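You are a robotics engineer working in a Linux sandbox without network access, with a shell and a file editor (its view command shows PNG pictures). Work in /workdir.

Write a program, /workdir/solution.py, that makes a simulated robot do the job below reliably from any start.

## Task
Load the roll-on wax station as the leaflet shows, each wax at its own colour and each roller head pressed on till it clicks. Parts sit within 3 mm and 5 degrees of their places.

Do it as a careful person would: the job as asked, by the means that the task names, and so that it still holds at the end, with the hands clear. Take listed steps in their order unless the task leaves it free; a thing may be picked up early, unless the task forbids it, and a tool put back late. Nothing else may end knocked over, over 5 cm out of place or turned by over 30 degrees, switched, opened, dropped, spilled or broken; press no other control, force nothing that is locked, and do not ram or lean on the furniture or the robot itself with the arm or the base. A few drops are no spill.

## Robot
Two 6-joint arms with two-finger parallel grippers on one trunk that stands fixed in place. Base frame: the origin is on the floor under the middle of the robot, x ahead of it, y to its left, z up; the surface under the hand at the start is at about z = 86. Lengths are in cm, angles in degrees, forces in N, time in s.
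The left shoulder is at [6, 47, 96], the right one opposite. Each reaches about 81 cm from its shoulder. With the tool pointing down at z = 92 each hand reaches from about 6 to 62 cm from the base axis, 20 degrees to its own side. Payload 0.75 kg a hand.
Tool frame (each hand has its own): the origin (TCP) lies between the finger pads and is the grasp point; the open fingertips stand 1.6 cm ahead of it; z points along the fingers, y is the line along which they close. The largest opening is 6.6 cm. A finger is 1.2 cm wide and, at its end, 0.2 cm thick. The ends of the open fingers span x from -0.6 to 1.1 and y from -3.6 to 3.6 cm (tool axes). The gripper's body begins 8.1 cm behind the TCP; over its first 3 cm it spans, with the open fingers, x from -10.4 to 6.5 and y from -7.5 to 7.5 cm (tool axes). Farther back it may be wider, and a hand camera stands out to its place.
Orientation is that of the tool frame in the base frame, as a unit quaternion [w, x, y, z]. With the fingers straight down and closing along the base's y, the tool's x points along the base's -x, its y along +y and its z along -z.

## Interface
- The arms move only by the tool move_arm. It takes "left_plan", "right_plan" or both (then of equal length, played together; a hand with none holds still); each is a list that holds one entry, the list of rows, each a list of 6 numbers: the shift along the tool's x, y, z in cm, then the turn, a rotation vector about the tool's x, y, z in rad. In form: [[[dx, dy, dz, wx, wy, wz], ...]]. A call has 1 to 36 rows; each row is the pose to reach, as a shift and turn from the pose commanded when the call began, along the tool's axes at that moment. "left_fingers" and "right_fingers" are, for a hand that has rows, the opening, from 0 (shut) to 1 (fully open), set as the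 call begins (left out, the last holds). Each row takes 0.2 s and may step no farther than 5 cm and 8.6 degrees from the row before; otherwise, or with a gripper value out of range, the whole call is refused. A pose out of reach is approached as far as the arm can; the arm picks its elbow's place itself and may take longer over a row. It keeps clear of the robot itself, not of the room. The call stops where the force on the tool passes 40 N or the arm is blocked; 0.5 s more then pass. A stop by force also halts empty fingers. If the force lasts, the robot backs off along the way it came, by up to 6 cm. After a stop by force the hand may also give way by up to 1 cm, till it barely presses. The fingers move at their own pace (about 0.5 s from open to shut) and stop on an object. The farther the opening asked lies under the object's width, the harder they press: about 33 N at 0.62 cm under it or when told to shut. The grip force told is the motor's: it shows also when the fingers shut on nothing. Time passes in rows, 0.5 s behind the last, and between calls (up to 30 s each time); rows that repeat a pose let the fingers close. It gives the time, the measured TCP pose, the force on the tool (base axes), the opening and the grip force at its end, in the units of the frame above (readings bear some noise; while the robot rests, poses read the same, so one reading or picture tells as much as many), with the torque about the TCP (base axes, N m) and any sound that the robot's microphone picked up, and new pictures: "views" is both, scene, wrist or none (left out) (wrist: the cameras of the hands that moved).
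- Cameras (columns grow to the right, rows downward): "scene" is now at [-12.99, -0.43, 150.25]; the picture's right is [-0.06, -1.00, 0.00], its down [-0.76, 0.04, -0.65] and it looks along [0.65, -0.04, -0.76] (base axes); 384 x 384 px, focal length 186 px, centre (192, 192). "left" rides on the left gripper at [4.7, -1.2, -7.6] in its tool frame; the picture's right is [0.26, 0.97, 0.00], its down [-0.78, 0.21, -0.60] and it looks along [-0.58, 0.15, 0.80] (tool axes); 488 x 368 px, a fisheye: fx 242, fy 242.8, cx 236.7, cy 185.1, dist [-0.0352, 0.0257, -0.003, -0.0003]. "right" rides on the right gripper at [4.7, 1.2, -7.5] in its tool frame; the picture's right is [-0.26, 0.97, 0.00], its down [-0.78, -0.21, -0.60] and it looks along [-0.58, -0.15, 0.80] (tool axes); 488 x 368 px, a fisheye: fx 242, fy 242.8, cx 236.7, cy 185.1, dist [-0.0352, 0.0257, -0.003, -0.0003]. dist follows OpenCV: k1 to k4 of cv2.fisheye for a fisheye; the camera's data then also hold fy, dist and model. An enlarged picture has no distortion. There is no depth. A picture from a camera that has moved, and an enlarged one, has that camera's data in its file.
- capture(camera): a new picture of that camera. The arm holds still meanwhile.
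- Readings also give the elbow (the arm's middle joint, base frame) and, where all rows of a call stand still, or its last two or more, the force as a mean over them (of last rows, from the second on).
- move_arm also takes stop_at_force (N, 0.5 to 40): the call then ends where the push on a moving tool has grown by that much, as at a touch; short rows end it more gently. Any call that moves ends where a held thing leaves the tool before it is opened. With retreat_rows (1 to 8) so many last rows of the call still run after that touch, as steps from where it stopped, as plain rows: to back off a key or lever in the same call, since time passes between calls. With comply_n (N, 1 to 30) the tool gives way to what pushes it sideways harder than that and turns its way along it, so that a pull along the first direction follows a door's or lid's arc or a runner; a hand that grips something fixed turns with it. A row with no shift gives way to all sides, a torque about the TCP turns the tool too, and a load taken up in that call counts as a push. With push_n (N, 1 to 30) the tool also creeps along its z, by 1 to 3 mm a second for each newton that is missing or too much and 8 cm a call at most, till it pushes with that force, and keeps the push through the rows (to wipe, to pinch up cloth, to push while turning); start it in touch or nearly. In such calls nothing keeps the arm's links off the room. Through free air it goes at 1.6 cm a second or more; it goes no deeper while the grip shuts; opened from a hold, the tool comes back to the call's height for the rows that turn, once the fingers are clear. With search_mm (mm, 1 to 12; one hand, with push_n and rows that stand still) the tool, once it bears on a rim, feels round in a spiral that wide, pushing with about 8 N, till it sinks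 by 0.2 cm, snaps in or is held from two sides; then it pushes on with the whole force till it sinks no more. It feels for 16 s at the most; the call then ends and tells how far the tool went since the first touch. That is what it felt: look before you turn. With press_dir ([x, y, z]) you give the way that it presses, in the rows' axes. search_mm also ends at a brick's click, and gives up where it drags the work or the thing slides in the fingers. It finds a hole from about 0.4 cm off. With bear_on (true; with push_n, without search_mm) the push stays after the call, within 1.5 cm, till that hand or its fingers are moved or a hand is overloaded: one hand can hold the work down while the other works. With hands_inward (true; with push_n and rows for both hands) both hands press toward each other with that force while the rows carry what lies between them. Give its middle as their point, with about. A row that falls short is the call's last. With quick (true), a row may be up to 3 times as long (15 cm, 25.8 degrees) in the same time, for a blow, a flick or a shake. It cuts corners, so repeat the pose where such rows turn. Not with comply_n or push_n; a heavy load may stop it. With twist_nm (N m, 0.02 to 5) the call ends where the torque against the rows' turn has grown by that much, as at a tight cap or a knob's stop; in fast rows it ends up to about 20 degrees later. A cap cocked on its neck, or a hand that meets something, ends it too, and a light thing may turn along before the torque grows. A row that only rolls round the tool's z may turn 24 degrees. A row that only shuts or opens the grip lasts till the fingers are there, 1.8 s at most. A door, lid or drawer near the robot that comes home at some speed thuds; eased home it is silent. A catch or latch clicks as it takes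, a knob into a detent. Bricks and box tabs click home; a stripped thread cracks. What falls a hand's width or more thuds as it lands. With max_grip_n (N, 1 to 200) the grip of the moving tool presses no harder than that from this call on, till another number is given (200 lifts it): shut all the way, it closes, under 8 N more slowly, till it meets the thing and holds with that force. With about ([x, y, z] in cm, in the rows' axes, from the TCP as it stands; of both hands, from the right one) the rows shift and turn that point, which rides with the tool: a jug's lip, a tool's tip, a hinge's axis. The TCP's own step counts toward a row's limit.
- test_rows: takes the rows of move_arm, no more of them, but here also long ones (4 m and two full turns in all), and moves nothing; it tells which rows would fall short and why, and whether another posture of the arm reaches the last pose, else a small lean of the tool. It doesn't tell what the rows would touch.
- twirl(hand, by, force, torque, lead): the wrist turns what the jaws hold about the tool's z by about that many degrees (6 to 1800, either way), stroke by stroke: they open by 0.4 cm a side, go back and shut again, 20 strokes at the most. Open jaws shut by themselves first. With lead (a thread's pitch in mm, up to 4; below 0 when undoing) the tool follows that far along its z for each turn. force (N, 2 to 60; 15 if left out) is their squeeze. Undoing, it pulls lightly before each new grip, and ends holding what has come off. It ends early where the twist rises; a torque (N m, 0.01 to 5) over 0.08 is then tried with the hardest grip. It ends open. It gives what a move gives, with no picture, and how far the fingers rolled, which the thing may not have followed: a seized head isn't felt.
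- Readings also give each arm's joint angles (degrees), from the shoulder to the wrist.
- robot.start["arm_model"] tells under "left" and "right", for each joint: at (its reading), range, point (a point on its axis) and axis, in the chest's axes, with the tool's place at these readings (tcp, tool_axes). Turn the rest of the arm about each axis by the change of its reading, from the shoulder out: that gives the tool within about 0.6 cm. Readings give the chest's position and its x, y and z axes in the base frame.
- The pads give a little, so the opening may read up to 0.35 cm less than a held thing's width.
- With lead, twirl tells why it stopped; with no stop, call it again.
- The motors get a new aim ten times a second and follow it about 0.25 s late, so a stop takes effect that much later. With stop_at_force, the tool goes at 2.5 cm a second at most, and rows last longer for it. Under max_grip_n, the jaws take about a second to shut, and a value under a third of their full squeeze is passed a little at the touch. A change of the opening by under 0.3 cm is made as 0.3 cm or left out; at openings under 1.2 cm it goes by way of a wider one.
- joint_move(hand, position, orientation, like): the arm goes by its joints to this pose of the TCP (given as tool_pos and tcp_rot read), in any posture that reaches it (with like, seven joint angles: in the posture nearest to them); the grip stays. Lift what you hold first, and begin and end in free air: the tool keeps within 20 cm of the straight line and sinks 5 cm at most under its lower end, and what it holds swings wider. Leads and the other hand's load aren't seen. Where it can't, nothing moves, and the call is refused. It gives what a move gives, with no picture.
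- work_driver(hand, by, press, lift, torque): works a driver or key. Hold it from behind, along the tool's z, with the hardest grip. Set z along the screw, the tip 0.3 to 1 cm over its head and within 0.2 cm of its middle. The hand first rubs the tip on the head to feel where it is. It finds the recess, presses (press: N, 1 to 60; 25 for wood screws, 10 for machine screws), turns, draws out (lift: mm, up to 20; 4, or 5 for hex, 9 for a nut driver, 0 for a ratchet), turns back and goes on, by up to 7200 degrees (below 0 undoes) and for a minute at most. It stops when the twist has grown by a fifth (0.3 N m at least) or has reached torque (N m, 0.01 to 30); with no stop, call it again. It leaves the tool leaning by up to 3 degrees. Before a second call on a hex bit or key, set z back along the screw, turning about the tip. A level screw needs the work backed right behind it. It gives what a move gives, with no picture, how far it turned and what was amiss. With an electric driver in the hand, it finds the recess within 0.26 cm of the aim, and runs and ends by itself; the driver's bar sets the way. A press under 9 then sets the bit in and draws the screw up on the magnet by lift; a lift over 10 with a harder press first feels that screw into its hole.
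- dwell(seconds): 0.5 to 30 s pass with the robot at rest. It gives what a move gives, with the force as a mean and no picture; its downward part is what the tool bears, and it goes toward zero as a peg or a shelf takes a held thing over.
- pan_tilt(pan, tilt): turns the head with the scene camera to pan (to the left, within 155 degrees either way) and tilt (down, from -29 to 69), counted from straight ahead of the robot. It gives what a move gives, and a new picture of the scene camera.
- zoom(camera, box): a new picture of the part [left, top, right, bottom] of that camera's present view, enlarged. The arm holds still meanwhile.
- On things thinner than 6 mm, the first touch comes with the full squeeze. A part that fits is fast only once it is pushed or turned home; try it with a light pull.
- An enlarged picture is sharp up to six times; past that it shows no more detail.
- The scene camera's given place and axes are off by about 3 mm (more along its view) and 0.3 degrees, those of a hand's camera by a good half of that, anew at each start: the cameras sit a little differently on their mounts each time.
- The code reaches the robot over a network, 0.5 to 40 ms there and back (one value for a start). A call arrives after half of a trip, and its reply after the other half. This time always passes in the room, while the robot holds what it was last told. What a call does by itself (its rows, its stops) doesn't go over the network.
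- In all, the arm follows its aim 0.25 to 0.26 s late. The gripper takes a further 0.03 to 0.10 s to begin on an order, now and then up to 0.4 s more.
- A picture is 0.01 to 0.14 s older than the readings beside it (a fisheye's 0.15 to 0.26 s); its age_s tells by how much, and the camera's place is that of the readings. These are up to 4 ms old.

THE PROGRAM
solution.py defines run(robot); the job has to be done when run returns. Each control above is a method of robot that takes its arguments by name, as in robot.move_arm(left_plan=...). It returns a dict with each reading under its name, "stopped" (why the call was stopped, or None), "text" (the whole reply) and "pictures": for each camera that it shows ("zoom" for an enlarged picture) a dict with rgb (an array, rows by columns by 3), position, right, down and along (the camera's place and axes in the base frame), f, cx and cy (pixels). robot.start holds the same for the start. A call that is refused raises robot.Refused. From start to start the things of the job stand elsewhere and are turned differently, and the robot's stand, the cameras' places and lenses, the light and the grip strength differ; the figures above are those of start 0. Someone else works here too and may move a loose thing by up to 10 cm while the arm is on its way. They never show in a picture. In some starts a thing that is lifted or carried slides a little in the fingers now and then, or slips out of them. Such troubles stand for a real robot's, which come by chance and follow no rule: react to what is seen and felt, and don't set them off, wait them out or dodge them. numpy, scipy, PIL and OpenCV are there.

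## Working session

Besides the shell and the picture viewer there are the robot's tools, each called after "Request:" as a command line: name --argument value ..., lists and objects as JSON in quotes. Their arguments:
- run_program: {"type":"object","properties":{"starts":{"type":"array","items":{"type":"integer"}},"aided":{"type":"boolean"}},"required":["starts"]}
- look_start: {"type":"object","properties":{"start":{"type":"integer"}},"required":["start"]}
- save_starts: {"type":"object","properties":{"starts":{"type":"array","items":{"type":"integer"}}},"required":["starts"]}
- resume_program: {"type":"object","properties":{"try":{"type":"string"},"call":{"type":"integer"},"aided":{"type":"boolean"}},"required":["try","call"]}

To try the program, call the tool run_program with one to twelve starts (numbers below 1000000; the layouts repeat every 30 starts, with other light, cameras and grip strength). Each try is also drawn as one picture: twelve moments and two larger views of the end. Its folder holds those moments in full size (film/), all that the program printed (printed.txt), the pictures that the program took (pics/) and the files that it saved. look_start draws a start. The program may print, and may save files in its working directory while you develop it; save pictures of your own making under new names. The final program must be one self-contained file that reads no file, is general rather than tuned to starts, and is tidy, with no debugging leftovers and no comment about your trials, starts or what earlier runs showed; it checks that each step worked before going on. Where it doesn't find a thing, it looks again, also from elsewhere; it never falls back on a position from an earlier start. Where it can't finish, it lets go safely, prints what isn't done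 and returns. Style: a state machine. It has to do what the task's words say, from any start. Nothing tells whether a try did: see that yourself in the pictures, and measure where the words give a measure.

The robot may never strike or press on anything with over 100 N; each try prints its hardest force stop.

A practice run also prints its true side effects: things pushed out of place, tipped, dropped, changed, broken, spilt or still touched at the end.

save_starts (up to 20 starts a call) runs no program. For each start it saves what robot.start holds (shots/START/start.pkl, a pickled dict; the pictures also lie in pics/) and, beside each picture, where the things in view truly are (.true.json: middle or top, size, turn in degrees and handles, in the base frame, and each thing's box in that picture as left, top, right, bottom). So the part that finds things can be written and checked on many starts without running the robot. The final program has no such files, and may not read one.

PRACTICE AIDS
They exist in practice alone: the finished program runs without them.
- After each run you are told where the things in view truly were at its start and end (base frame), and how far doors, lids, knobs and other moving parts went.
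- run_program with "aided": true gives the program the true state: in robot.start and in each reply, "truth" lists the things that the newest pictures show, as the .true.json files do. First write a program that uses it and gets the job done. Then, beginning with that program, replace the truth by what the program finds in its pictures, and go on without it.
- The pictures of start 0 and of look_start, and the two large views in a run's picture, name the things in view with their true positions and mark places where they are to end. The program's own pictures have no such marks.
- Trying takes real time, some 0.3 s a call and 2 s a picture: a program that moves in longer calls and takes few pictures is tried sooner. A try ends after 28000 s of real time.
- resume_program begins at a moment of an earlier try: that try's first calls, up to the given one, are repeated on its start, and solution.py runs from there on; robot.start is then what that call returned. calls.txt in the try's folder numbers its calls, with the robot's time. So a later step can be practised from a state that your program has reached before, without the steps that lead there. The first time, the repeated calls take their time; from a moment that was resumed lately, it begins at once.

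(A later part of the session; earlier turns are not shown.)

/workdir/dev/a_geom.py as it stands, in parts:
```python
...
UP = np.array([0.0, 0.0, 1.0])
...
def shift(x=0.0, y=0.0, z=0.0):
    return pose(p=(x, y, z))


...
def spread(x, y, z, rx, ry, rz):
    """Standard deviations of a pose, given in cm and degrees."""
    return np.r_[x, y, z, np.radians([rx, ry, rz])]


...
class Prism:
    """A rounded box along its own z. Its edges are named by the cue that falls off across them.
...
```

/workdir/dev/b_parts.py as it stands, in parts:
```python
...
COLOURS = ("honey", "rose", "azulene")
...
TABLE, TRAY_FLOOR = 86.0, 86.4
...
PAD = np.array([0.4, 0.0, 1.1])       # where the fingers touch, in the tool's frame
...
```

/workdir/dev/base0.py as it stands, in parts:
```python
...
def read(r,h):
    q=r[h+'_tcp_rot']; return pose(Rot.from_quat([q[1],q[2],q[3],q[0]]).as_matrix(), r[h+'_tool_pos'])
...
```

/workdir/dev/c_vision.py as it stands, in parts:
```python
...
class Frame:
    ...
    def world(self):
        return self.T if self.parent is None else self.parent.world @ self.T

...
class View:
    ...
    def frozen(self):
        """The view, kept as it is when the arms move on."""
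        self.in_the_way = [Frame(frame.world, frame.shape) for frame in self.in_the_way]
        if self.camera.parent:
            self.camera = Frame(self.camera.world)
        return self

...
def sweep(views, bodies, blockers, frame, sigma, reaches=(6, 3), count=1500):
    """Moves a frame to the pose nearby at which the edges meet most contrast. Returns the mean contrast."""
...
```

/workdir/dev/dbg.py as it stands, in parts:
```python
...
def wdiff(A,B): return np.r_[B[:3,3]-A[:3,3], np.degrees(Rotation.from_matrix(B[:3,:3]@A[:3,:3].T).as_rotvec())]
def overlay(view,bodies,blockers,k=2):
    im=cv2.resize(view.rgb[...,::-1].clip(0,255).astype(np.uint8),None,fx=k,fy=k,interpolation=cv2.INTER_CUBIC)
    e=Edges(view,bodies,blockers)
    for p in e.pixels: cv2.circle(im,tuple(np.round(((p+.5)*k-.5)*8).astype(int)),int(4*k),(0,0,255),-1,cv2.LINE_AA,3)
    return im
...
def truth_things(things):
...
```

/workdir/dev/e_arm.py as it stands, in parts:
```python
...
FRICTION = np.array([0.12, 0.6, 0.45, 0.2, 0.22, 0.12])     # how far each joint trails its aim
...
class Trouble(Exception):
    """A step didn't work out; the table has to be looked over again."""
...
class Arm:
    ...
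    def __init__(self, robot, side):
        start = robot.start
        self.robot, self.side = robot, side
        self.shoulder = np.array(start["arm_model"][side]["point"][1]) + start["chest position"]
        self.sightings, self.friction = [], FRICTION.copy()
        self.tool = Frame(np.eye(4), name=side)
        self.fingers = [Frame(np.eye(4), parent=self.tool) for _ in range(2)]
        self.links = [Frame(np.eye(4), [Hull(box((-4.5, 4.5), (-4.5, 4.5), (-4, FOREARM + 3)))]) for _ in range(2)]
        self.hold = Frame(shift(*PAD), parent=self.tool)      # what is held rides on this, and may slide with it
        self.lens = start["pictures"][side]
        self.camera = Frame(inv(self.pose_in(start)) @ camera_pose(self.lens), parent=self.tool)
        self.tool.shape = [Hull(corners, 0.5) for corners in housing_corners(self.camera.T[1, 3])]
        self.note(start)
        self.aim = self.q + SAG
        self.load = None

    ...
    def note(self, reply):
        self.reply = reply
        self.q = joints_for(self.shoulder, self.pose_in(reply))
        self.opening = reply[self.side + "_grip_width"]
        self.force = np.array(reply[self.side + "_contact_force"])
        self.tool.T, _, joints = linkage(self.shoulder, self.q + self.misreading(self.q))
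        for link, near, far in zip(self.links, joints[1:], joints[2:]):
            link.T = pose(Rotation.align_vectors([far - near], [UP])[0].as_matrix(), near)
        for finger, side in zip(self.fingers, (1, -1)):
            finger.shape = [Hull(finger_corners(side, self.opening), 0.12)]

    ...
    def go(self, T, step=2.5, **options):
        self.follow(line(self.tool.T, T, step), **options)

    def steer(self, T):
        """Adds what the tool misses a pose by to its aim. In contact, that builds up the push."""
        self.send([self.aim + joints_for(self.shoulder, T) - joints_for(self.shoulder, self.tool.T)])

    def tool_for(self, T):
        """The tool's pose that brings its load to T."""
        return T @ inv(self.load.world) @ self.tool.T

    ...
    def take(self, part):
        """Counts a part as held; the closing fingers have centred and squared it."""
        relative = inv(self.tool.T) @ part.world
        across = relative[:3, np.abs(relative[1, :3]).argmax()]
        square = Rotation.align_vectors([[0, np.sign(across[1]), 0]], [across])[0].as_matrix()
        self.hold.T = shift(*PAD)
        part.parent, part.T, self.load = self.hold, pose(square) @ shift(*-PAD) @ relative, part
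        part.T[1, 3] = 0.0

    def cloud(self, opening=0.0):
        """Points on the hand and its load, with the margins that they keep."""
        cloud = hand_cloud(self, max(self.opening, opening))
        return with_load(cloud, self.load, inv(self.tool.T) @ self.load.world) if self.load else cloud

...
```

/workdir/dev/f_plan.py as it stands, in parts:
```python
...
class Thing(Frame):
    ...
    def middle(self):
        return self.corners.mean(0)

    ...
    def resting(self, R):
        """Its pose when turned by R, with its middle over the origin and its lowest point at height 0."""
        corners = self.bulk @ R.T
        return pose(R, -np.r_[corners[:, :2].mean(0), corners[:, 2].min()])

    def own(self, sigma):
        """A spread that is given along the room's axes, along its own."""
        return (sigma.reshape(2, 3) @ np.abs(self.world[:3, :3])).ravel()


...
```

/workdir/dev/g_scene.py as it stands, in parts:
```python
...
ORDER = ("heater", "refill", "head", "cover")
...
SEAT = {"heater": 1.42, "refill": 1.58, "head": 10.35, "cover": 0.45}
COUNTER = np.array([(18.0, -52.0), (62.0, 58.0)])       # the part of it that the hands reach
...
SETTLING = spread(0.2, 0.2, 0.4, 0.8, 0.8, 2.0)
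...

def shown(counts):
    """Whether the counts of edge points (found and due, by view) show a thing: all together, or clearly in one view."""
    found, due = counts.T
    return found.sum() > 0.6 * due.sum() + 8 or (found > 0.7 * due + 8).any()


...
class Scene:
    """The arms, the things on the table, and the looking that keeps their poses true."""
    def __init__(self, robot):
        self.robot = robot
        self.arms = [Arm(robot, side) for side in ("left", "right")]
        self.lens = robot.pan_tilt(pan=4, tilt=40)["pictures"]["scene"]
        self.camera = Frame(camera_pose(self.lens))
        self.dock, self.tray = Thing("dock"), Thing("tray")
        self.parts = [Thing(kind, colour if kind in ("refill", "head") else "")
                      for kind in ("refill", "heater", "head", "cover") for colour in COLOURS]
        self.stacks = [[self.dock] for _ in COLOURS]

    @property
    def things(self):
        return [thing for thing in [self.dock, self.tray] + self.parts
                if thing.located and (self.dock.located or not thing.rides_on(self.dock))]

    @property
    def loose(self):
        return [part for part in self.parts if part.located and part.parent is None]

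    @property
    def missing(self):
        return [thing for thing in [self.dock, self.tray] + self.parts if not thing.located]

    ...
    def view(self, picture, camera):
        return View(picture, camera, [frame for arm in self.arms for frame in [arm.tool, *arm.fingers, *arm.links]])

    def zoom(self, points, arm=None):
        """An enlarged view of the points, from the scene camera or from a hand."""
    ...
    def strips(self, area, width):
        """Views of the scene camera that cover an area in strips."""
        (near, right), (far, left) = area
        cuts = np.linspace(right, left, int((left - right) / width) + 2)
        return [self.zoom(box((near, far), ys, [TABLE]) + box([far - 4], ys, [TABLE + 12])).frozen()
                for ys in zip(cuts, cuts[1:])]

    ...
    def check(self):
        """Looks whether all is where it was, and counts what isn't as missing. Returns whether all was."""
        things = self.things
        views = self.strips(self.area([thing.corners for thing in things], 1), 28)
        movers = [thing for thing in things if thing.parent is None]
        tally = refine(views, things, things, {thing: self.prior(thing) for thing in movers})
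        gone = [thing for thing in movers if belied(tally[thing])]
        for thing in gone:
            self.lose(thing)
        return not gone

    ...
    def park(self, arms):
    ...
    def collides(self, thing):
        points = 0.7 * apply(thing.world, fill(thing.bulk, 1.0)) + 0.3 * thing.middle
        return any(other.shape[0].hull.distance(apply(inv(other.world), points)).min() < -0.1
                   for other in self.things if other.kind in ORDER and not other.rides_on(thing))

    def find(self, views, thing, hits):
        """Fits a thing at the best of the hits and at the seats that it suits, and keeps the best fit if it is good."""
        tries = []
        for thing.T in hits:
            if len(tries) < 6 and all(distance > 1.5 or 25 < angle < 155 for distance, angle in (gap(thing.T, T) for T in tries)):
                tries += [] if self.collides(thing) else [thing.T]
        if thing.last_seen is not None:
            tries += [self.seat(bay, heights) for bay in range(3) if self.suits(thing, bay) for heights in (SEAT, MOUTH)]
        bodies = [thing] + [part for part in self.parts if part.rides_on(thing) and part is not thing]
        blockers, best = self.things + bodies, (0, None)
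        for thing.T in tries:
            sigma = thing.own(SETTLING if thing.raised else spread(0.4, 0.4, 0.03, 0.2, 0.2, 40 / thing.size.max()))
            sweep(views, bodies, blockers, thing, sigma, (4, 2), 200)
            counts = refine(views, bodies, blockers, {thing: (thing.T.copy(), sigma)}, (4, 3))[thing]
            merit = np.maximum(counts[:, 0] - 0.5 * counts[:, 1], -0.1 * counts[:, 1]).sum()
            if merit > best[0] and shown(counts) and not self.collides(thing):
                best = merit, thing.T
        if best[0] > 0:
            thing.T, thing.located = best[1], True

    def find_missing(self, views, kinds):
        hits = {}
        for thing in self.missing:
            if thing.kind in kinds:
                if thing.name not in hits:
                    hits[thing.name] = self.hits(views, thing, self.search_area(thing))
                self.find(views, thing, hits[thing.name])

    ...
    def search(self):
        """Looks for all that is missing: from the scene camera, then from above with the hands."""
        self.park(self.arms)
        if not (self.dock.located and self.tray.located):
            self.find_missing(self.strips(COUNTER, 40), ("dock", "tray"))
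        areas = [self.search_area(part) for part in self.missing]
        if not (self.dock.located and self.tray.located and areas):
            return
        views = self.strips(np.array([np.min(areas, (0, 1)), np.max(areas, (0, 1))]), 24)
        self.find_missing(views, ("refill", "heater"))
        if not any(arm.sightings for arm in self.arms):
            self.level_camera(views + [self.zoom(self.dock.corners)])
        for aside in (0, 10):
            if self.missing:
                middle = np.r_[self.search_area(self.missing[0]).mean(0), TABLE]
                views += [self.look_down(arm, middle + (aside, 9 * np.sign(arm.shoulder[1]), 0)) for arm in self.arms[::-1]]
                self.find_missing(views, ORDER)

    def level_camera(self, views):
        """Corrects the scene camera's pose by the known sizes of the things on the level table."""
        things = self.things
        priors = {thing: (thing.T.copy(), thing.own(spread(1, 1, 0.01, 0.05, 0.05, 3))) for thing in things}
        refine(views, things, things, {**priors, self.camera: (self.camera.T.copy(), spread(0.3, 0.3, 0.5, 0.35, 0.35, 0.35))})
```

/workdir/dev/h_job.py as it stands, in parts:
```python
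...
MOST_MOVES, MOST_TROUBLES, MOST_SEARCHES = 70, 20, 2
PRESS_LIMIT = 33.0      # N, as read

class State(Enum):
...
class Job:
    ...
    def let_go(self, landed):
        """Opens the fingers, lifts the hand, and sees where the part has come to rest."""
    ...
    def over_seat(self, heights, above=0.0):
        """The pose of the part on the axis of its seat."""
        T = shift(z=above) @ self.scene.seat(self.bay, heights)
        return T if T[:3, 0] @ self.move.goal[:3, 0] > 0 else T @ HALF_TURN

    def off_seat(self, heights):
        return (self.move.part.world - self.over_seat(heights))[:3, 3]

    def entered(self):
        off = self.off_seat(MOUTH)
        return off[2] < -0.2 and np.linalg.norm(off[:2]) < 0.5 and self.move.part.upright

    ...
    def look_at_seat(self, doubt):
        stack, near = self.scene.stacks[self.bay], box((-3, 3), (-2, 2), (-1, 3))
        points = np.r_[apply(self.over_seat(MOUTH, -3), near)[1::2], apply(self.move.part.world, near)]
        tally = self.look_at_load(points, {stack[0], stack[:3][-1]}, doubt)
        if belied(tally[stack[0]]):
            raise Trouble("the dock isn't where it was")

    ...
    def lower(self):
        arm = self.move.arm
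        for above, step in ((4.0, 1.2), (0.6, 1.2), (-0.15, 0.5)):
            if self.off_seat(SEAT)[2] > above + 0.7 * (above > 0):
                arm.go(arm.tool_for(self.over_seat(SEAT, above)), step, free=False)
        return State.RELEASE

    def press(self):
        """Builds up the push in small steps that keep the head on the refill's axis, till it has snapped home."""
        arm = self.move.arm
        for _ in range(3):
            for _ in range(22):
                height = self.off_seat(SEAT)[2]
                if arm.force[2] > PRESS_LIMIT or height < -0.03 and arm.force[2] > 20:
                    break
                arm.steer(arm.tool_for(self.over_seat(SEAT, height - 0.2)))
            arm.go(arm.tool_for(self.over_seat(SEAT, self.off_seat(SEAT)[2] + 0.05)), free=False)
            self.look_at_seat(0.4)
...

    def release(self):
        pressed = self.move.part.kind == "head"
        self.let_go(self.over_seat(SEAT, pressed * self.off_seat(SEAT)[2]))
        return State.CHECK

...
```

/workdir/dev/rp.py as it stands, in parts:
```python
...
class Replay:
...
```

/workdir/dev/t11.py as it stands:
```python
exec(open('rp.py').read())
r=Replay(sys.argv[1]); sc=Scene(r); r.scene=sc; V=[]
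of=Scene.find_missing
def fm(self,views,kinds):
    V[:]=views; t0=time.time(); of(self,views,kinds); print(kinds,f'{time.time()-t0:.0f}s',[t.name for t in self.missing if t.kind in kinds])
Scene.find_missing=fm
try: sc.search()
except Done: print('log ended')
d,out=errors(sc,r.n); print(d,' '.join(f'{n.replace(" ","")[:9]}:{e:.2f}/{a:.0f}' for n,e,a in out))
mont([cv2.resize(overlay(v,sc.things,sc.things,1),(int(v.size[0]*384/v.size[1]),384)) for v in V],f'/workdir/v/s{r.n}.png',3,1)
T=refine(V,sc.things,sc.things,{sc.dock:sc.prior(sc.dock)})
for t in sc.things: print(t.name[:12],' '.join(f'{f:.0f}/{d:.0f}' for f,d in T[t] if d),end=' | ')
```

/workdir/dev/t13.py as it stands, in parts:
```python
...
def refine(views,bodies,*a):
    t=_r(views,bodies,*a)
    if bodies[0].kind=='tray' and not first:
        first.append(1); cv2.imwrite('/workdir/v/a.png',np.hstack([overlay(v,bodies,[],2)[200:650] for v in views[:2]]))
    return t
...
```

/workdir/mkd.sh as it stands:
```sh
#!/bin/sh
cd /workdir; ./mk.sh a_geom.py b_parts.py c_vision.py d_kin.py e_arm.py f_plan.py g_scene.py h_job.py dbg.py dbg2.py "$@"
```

```bash
cd /workdir/dev; cat > t14.py <<'E'
import sys
exec(open('/workdir/dev/rp.py').read())
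for run in sys.argv[1:]:
    r=Replay(run); sc=Scene(r); r.scene=sc
    sc.park(sc.arms)
    views=sc.strips(COUNTER,40)
    if 'start3' in run: views+=[sc.zoom(np.array([[40,0,86.]])).frozen() for _ in range(3)]
    B=truth_things(true_list(r.n)); tray=[b for b in B if b.kind=='tray'][0]; O=[b for b in B if b.kind in('dock','heater','refill')]
    T0=sc.camera.T.copy(); sweep(views,O,O,sc.camera,spread(.3,.3,.4,.3,.3,.3),(5,3),600)
    t=refine(views,O,O,{sc.camera:(T0,spread(.3,.3,.5,.4,.4,.4)),**{b:(b.T.copy(),spread(.03,.03,.02,.05,.05,.4)) for b in O}})
    print(wdiff(T0,sc.camera.T),sum(t.values()).sum(0))
    res=[]
    for a,b,z0,z1,c in product((39.8,40.2,40.6,41),(19.3,19.7,20.1,20.5),(0,.4),(.8,),(1.2,)):
        tray.shape=[Prism((a,b),c,(z0,z1),rim='dark',step=.8,opaque=False)]
        T=tray.T.copy(); t=refine(views,[tray],O,{tray:(T,spread(.05,.05,.01,.02,.02,.4))},(3,3))[tray].sum(0); tray.T=T
        res.append((round(t[0]/t[1],2),a,b,z0,z1,c))
    print(sorted(res)[::-1][:6])
    _,a,b,z0,z1,c=sorted(res)[-1]; tray.shape=[Prism((a,b),c,(z0,z1),rim='dark',step=.8,opaque=False)]
    cv2.imwrite('/workdir/v/a.png',np.hstack([overlay(v,[tray],O,2) for v in views[-3:-1]]))
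E
OMP_NUM_THREADS=1 python3 t14.py 014_start1 014_start3
```

```text
[-.48 -.06 .34 .12 -.09 -0] [2205 2313]
[(np.float64(0.97), 40.6, 20.5, 0.4, 0.8, 1.2), (np.float64(0.95), 40.2, 20.5, 0.4, 0.8, 1.2), (np.float64(0.93), 40.6, 20.5, 0, 0.8, 1.2), (np.float64(0.91), 41, 20.5, 0.4, 0.8, 1.2), (np.float64(0.91), 41, 20.5, 0, 0.8, 1.2), (np.float64(0.9), 40.6, 20.1, 0, 0.8, 1.2)]
[-.54 -.03 .43 .08 -.38 -.13] [3839 4126]
[(np.float64(0.93), 41, 20.5, 0, 0.8, 1.2), (np.float64(0.9), 41, 20.5, 0.4, 0.8, 1.2), (np.float64(0.86), 41, 20.1, 0, 0.8, 1.2), (np.float64(0.81), 40.6, 20.5, 0.4, 0.8, 1.2), (np.float64(0.79), 40.6, 20.5, 0, 0.8, 1.2), (np.float64(0.79), 40.2, 20.5, 0, 0.8, 1.2)]
```

View /workdir/v/a.png

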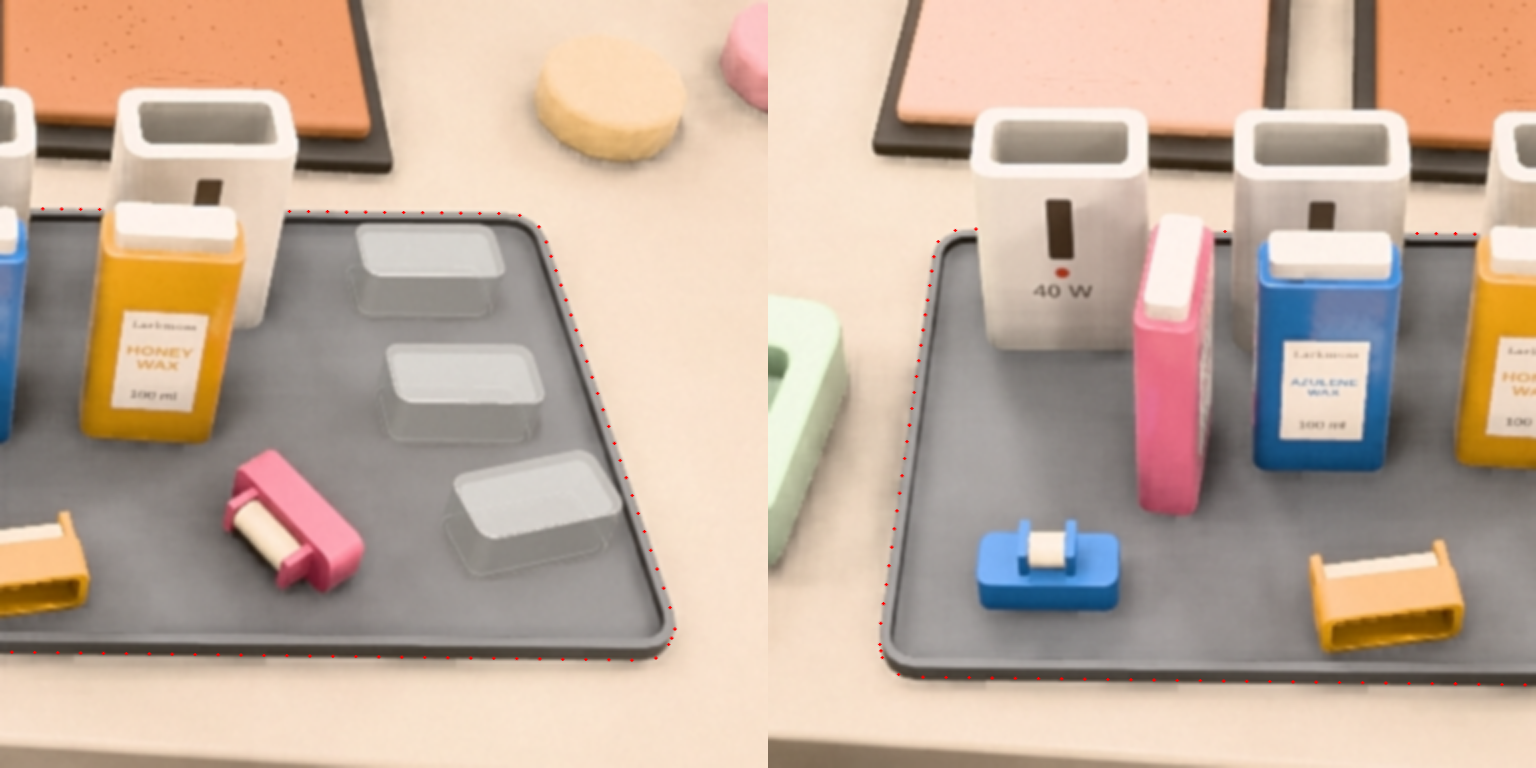

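```bash
cd /workdir/dev; python3 - <<'E'
s=open('g_scene.py').read()
s=s.replace('''def shown(counts):
    """Whether the counts of edge points (found and due, by view) show a thing: all together, or clearly in one view."""
    found, due = counts.T
    return found.sum() > 0.6 * due.sum() + 8 or (found > 0.7 * due + 8).any()
''','''def shown(counts, share=0.6):
    """Whether the counts of edge points (found and due, by view) show a thing: all together, or clearly in one view."""
    found, due = counts.T
    return found.sum() > share * due.sum() + 8 or (found > (share + 0.1) * due + 8).any()
''')
s=s.replace('''        blockers, best = self.things + bodies, (0, None)
        for thing.T in tries:
            sigma = thing.own(SETTLING if thing.raised else spread(0.4, 0.4, 0.03, 0.2, 0.2, 40 / thing.size.max()))
            sweep(views, bodies, blockers, thing, sigma, (4, 2), 200)
            counts = refine(views, bodies, blockers, {thing: (thing.T.copy(), sigma)}, (4, 3))[thing]
            merit = np.maximum(counts[:, 0] - 0.5 * counts[:, 1], -0.1 * counts[:, 1]).sum()
            if merit > best[0] and shown(counts) and not self.collides(thing):
''','''        blockers, best = self.things + bodies, (0, None)
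        share, reaches = (0.45, (8, 5, 3)) if thing is self.tray else (0.6, (4, 3))     # parts hide its far edge
        for thing.T in tries:
            sigma = thing.own(SETTLING if thing.raised else spread(0.4, 0.4, 0.03, 0.2, 0.2, 40 / thing.size.max()))
            sweep(views, bodies, blockers, thing, sigma, (4, 2), 200)
            counts = refine(views, bodies, blockers, {thing: (thing.T.copy(), sigma)}, reaches)[thing]
            merit = np.maximum(counts[:, 0] - (share - 0.1) * counts[:, 1], -0.1 * counts[:, 1]).sum()
            if merit > best[0] and shown(counts, share) and not self.collides(thing):
''')
open('g_scene.py','w').write(s)
s=open('e_arm.py').read()
s=s.replace('''        self.reply = reply
''','''        self.reply = reply
        self.heard += str(reply.get("heard") or "")
''').replace('''        self.sightings, self.friction = [], FRICTION.copy()
''','''        self.sightings, self.friction, self.heard = [], FRICTION.copy(), ""
''').replace('''        self.hold.T = shift(*PAD)
        part.parent''','''        self.hold.T, self.heard = shift(*PAD), ""
        part.parent''').replace('''    def cloud(self, opening=0.0):''','''    @property
    def clicked(self):
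        return "snap" in self.heard or "click" in self.heard

    def cloud(self, opening=0.0):''')
open('e_arm.py','w').write(s)
s=open('h_job.py').read()
a=s.index('        arm = self.move.arm\n        for _ in range(3):\n            for _ in range(22)'); b=s.index('    def release(self)')
s=s[:a]+'''        arm = self.move.arm
        for limit in PRESS_LIMITS:
            for _ in range(22):
                height = self.off_seat(SEAT)[2]
                if arm.force[2] > limit or height < -0.6 or arm.clicked and height < 0.03 and arm.force[2] > 22:
                    break
                arm.steer(arm.tool_for(self.over_seat(SEAT, height - 0.2)))
            arm.go(arm.tool_for(self.over_seat(SEAT, self.off_seat(SEAT)[2] + 0.05)), free=False)
            if arm.clicked:
                return State.RELEASE
            self.look_at_seat(0.4)
            if not self.entered():
                break
        raise Trouble(f"the {self.move.part.name} doesn't click home")

'''+s[b:]
s=s.replace("PRESS_LIMIT = 33.0      # N, as read","PRESS_LIMITS = (32, 35, 35)      # N, as read, for each attempt")
s=s.replace('''        pressed = self.move.part.kind == "head"
        self.let_go(self.over_seat(SEAT, pressed * self.off_seat(SEAT)[2]))
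''','''        stuck = self.move.part.kind == "head" and not self.move.arm.clicked
        self.let_go(self.over_seat(SEAT, stuck * self.off_seat(SEAT)[2]))
''')
open('h_job.py','w').write(s)
E
cat > t13.py <<'E'
import sys
exec(open('/workdir/dev/rp.py').read())
r=Replay(sys.argv[1]); sc=Scene(r); r.scene=sc
sc.park(sc.arms)
views=sc.strips(COUNTER,40)
_r=refine
def refine(views,bodies,*a):
    t=_r(views,bodies,*a); print(bodies[0].name,bodies[0].middle,np.degrees(np.arctan2(bodies[0].T[1,0],bodies[0].T[0,0])).round(),t[bodies[0]].astype(int).tolist()) if bodies[0].kind=='tray' else 0; return t
sc.find_missing(views,('dock','tray'))
print(sc.tray.located)
E
OMP_NUM_THREADS=1 python3 t13.py 014_start1; OMP_NUM_THREADS=1 python3 t13.py 014_start3; cd ..; ./mkd.sh
```

```text
tray [39.47 -7.69 86.44] 90.0 [[43, 74], [41, 112], [8, 9]]
tray [70.22 50.37 86.46] 110.0 [[0, 0], [12, 34], [28, 123]]
tray [72.23 44.7 86.44] 104.0 [[0, 0], [11, 39], [39, 156]]
tray [50.3 1.76 86.44] 177.0 [[0, 0], [47, 156], [5, 8]]
tray [66.93 80.54 86.45] 26.0 [[0, 0], [0, 0], [13, 46]]
tray [26.97 10.43 86.42] 90.0 [[3, 30], [41, 101], [26, 56]]
False
tray [38.24 -5.89 86.43] 93.0 [[35, 69], [81, 116], [27, 30]]
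tray [70.59 43.64 86.47] 107.0 [[0, 0], [19, 42], [44, 156]]
tray [36.71 -5.68 86.43] 99.0 [[28, 68], [33, 116], [6, 32]]
tray [69.29 50.28 86.4] 110.0 [[0, 0], [8, 36], [33, 121]]
tray [48.41 -10.83 86.46] 9.0 [[17, 79], [28, 129], [0, 0]]
tray [48.66 -9.01 86.48] 178.0 [[29, 75], [35, 156], [0, 0]]
True
```

```bash
cd /workdir/dev; python3 - <<'E'
s=open('g_scene.py').read()
s=s.replace('''        share, reaches = (0.45, (8, 5, 3)) if thing is self.tray else (0.6, (4, 3))     # parts hide its far edge
        for thing.T in tries:
            sigma = thing.own(SETTLING if thing.raised else spread(0.4, 0.4, 0.03, 0.2, 0.2, 40 / thing.size.max()))
            sweep(views, bodies, blockers, thing, sigma, (4, 2), 200)
            counts = refine(views, bodies, blockers, {thing: (thing.T.copy(), sigma)}, reaches)[thing]
''','''        share = 0.5 if thing is self.tray else 0.6         # parts hide the tray's far edge
        lying = spread(0.4, 0.4, 0.03 if self.levelled else 0.4, 0.2, 0.2, 40 / thing.size.max())
        for thing.T in tries:
            sigma = thing.own(SETTLING if thing.raised else lying)
            start = thing.T.copy()
            sweep(views, bodies, blockers, thing, sigma, (4, 2), 400)
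            counts = refine(views, bodies, blockers, {thing: (start, 2 * sigma)}, (5, 4, 3))[thing]
''')
s=s.replace('''        self.stacks = [[self.dock] for _ in COLOURS]
''','''        self.stacks = [[self.dock] for _ in COLOURS]
        self.levelled = False
''')
s=s.replace('''        self.find_missing(views, ("refill", "heater"))
        if not any(arm.sightings for arm in self.arms):
            self.level_camera(views + [self.zoom(self.dock.corners)])
''','''        self.find_missing(views, ("refill", "heater"))
        if not self.levelled:
            self.level_camera(views + [self.zoom(self.dock.corners)])
''')
a=s.index('        things = self.things\n        priors = {thing: (thing.T.copy(), thing.own(spread(1, 1')
s=s[:a]+'''        things, priors = self.things, {self.camera: (self.camera.T.copy(), spread(0.3, 0.3, 0.5, 0.35, 0.35, 0.35))}
        for thing in things:
            floor = self.floor(thing.middle[None])[0] if thing.kind in ORDER else TABLE
            priors[thing] = thing.settled(floor), thing.own(spread(1, 1, 0.01, 0.05, 0.05, 3))
        refine(views, things, things, priors, (8, 8, 5, 3))
        self.levelled = True
'''
open('g_scene.py','w').write(s)
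s=open('f_plan.py').read()
s=s.replace('''    def own(self, sigma):''','''    def settled(self, floor):
        """Its pose with the side that is nearest to level resting on the floor."""
        R = self.world[:3, :3]
        axis = R[:, np.abs(R[2]).argmax()]
        level = Rotation.align_vectors([UP], [axis * np.sign(axis[2])])[0].as_matrix()
        return shift(*self.middle[:2], floor) @ self.resting(level @ R)

    def own(self, sigma):''')
open('f_plan.py','w').write(s)
E
OMP_NUM_THREADS=1 python3 t13.py 014_start1; OMP_NUM_THREADS=1 python3 t13.py 014_start3;  OMP_NUM_THREADS=1 python3 t11.py 014_start3
```

```text
tray [40.31 -7.74 85.63] 88.0 [[65, 74], [85, 113], [6, 8]]
tray [71.75 50.89 85.25] 109.0 [[0, 0], [13, 35], [41, 124]]
tray [71.42 44.6 86.42] 103.0 [[0, 0], [16, 40], [48, 156]]
tray [49.42 .32 87.15] 172.0 [[8, 31], [46, 156], [4, 7]]
tray [67.34 80.64 85.73] 25.0 [[0, 0], [0, 0], [12, 46]]
tray [27.05 10.44 86.32] 90.0 [[3, 30], [43, 104], [28, 58]]
True
tray [38.9 -5.67 85.47] 93.0 [[61, 67], [85, 117], [30, 30]]
tray [70.49 43.64 86.46] 107.0 [[0, 0], [18, 43], [48, 156]]
tray [37.92 -5.7 84.46] 97.0 [[31, 67], [34, 118], [9, 30]]
tray [71.47 50.88 84.9] 108.0 [[0, 0], [9, 37], [44, 124]]
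tray [48.11 -9.65 87.46] 5.0 [[28, 78], [44, 135], [0, 0]]
tray [46.54 -8.58 89.12] -180.0 [[31, 75], [50, 148], [0, 0]]
True
('dock', 'tray') 17s []
('refill', 'heater') 24s []
('heater', 'refill', 'head', 'cover') 49s []
[.3 .01 -0] dock:0.25/0 tray:0.23/0 honeyrefi:0.11/2 roserefil:0.06/0 azulenere:0.04/1 heater:0.08/1 heater:0.06/1 heater:0.11/1 honeyhead:0.04/0 rosehead:0.13/1 azulenehe:0.08/1 cover:0.22/1 cover:0.19/1 cover:0.20/1
dock 38/40 70/81 | tray 68/75 53/63 53/81 21/62 | honey refill 190/192 90/90 112/165 37/48 | rose refill 153/201 121/206 | azulene refi 49/50 191/192 105/163 | heater 178/189 52/59 110/186 171/198 | heater 41/42 174/182 90/122 199/217 | heater 206/211 4/9 210/219 | honey head 67/69 133/139 45/132 101/118 | rose head 126/134 41/135 | azulene head 125/149 98/156 | cover 114/138 84/130 77/96 | cover 122/137 88/123 | cover 114/138 81/127 | 
```

```bash
cd /workdir/dev; python3 - <<'E'
s=open('g_scene.py').read()
s=s.replace('''            self.find_missing(self.strips(COUNTER, 40), ("dock", "tray"))
''','''            views = self.strips(COUNTER, 40)
            self.find_missing(views, ("dock", "tray"))
            if self.dock.located and self.tray.located and not self.levelled:
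                self.level_camera(views)
''').replace('''        if not self.levelled:
            self.level_camera(views + [''','''        if not any(arm.sightings for arm in self.arms):
            self.level_camera(views + [''').replace("spread(0.3, 0.3, 0.5, 0.35, 0.35, 0.35)","spread(0.3, 0.3, 0.8, 0.35, 0.35, 0.35)")
open('g_scene.py','w').write(s)
E
OMP_NUM_THREADS=1 python3 t11.py 014_start3;  cd ..; ./mkd.sh
```

```text
('dock', 'tray') 16s []
('refill', 'heater') 23s []
('heater', 'refill', 'head', 'cover') 43s []
[.35 -.03 -.01] dock:0.25/0 tray:0.23/0 honeyrefi:0.11/2 roserefil:0.07/0 azulenere:0.04/1 heater:0.06/1 heater:0.12/1 heater:0.08/1 honeyhead:0.04/0 rosehead:0.14/1 azulenehe:0.08/1 cover:0.22/1 cover:0.19/1 cover:0.21/1
dock 38/40 70/81 | tray 60/75 53/63 53/81 20/62 | honey refill 189/192 89/90 114/164 37/48 | rose refill 152/201 120/206 | azulene refi 49/50 191/192 106/164 | heater 41/42 175/182 89/122 199/217 | heater 206/211 4/9 210/219 | heater 178/189 53/59 109/186 170/198 | honey head 67/69 133/139 46/132 101/118 | rose head 126/134 40/135 | azulene head 125/149 98/156 | cover 113/138 86/130 77/96 | cover 125/137 90/122 | cover 114/138 81/127 | 
```

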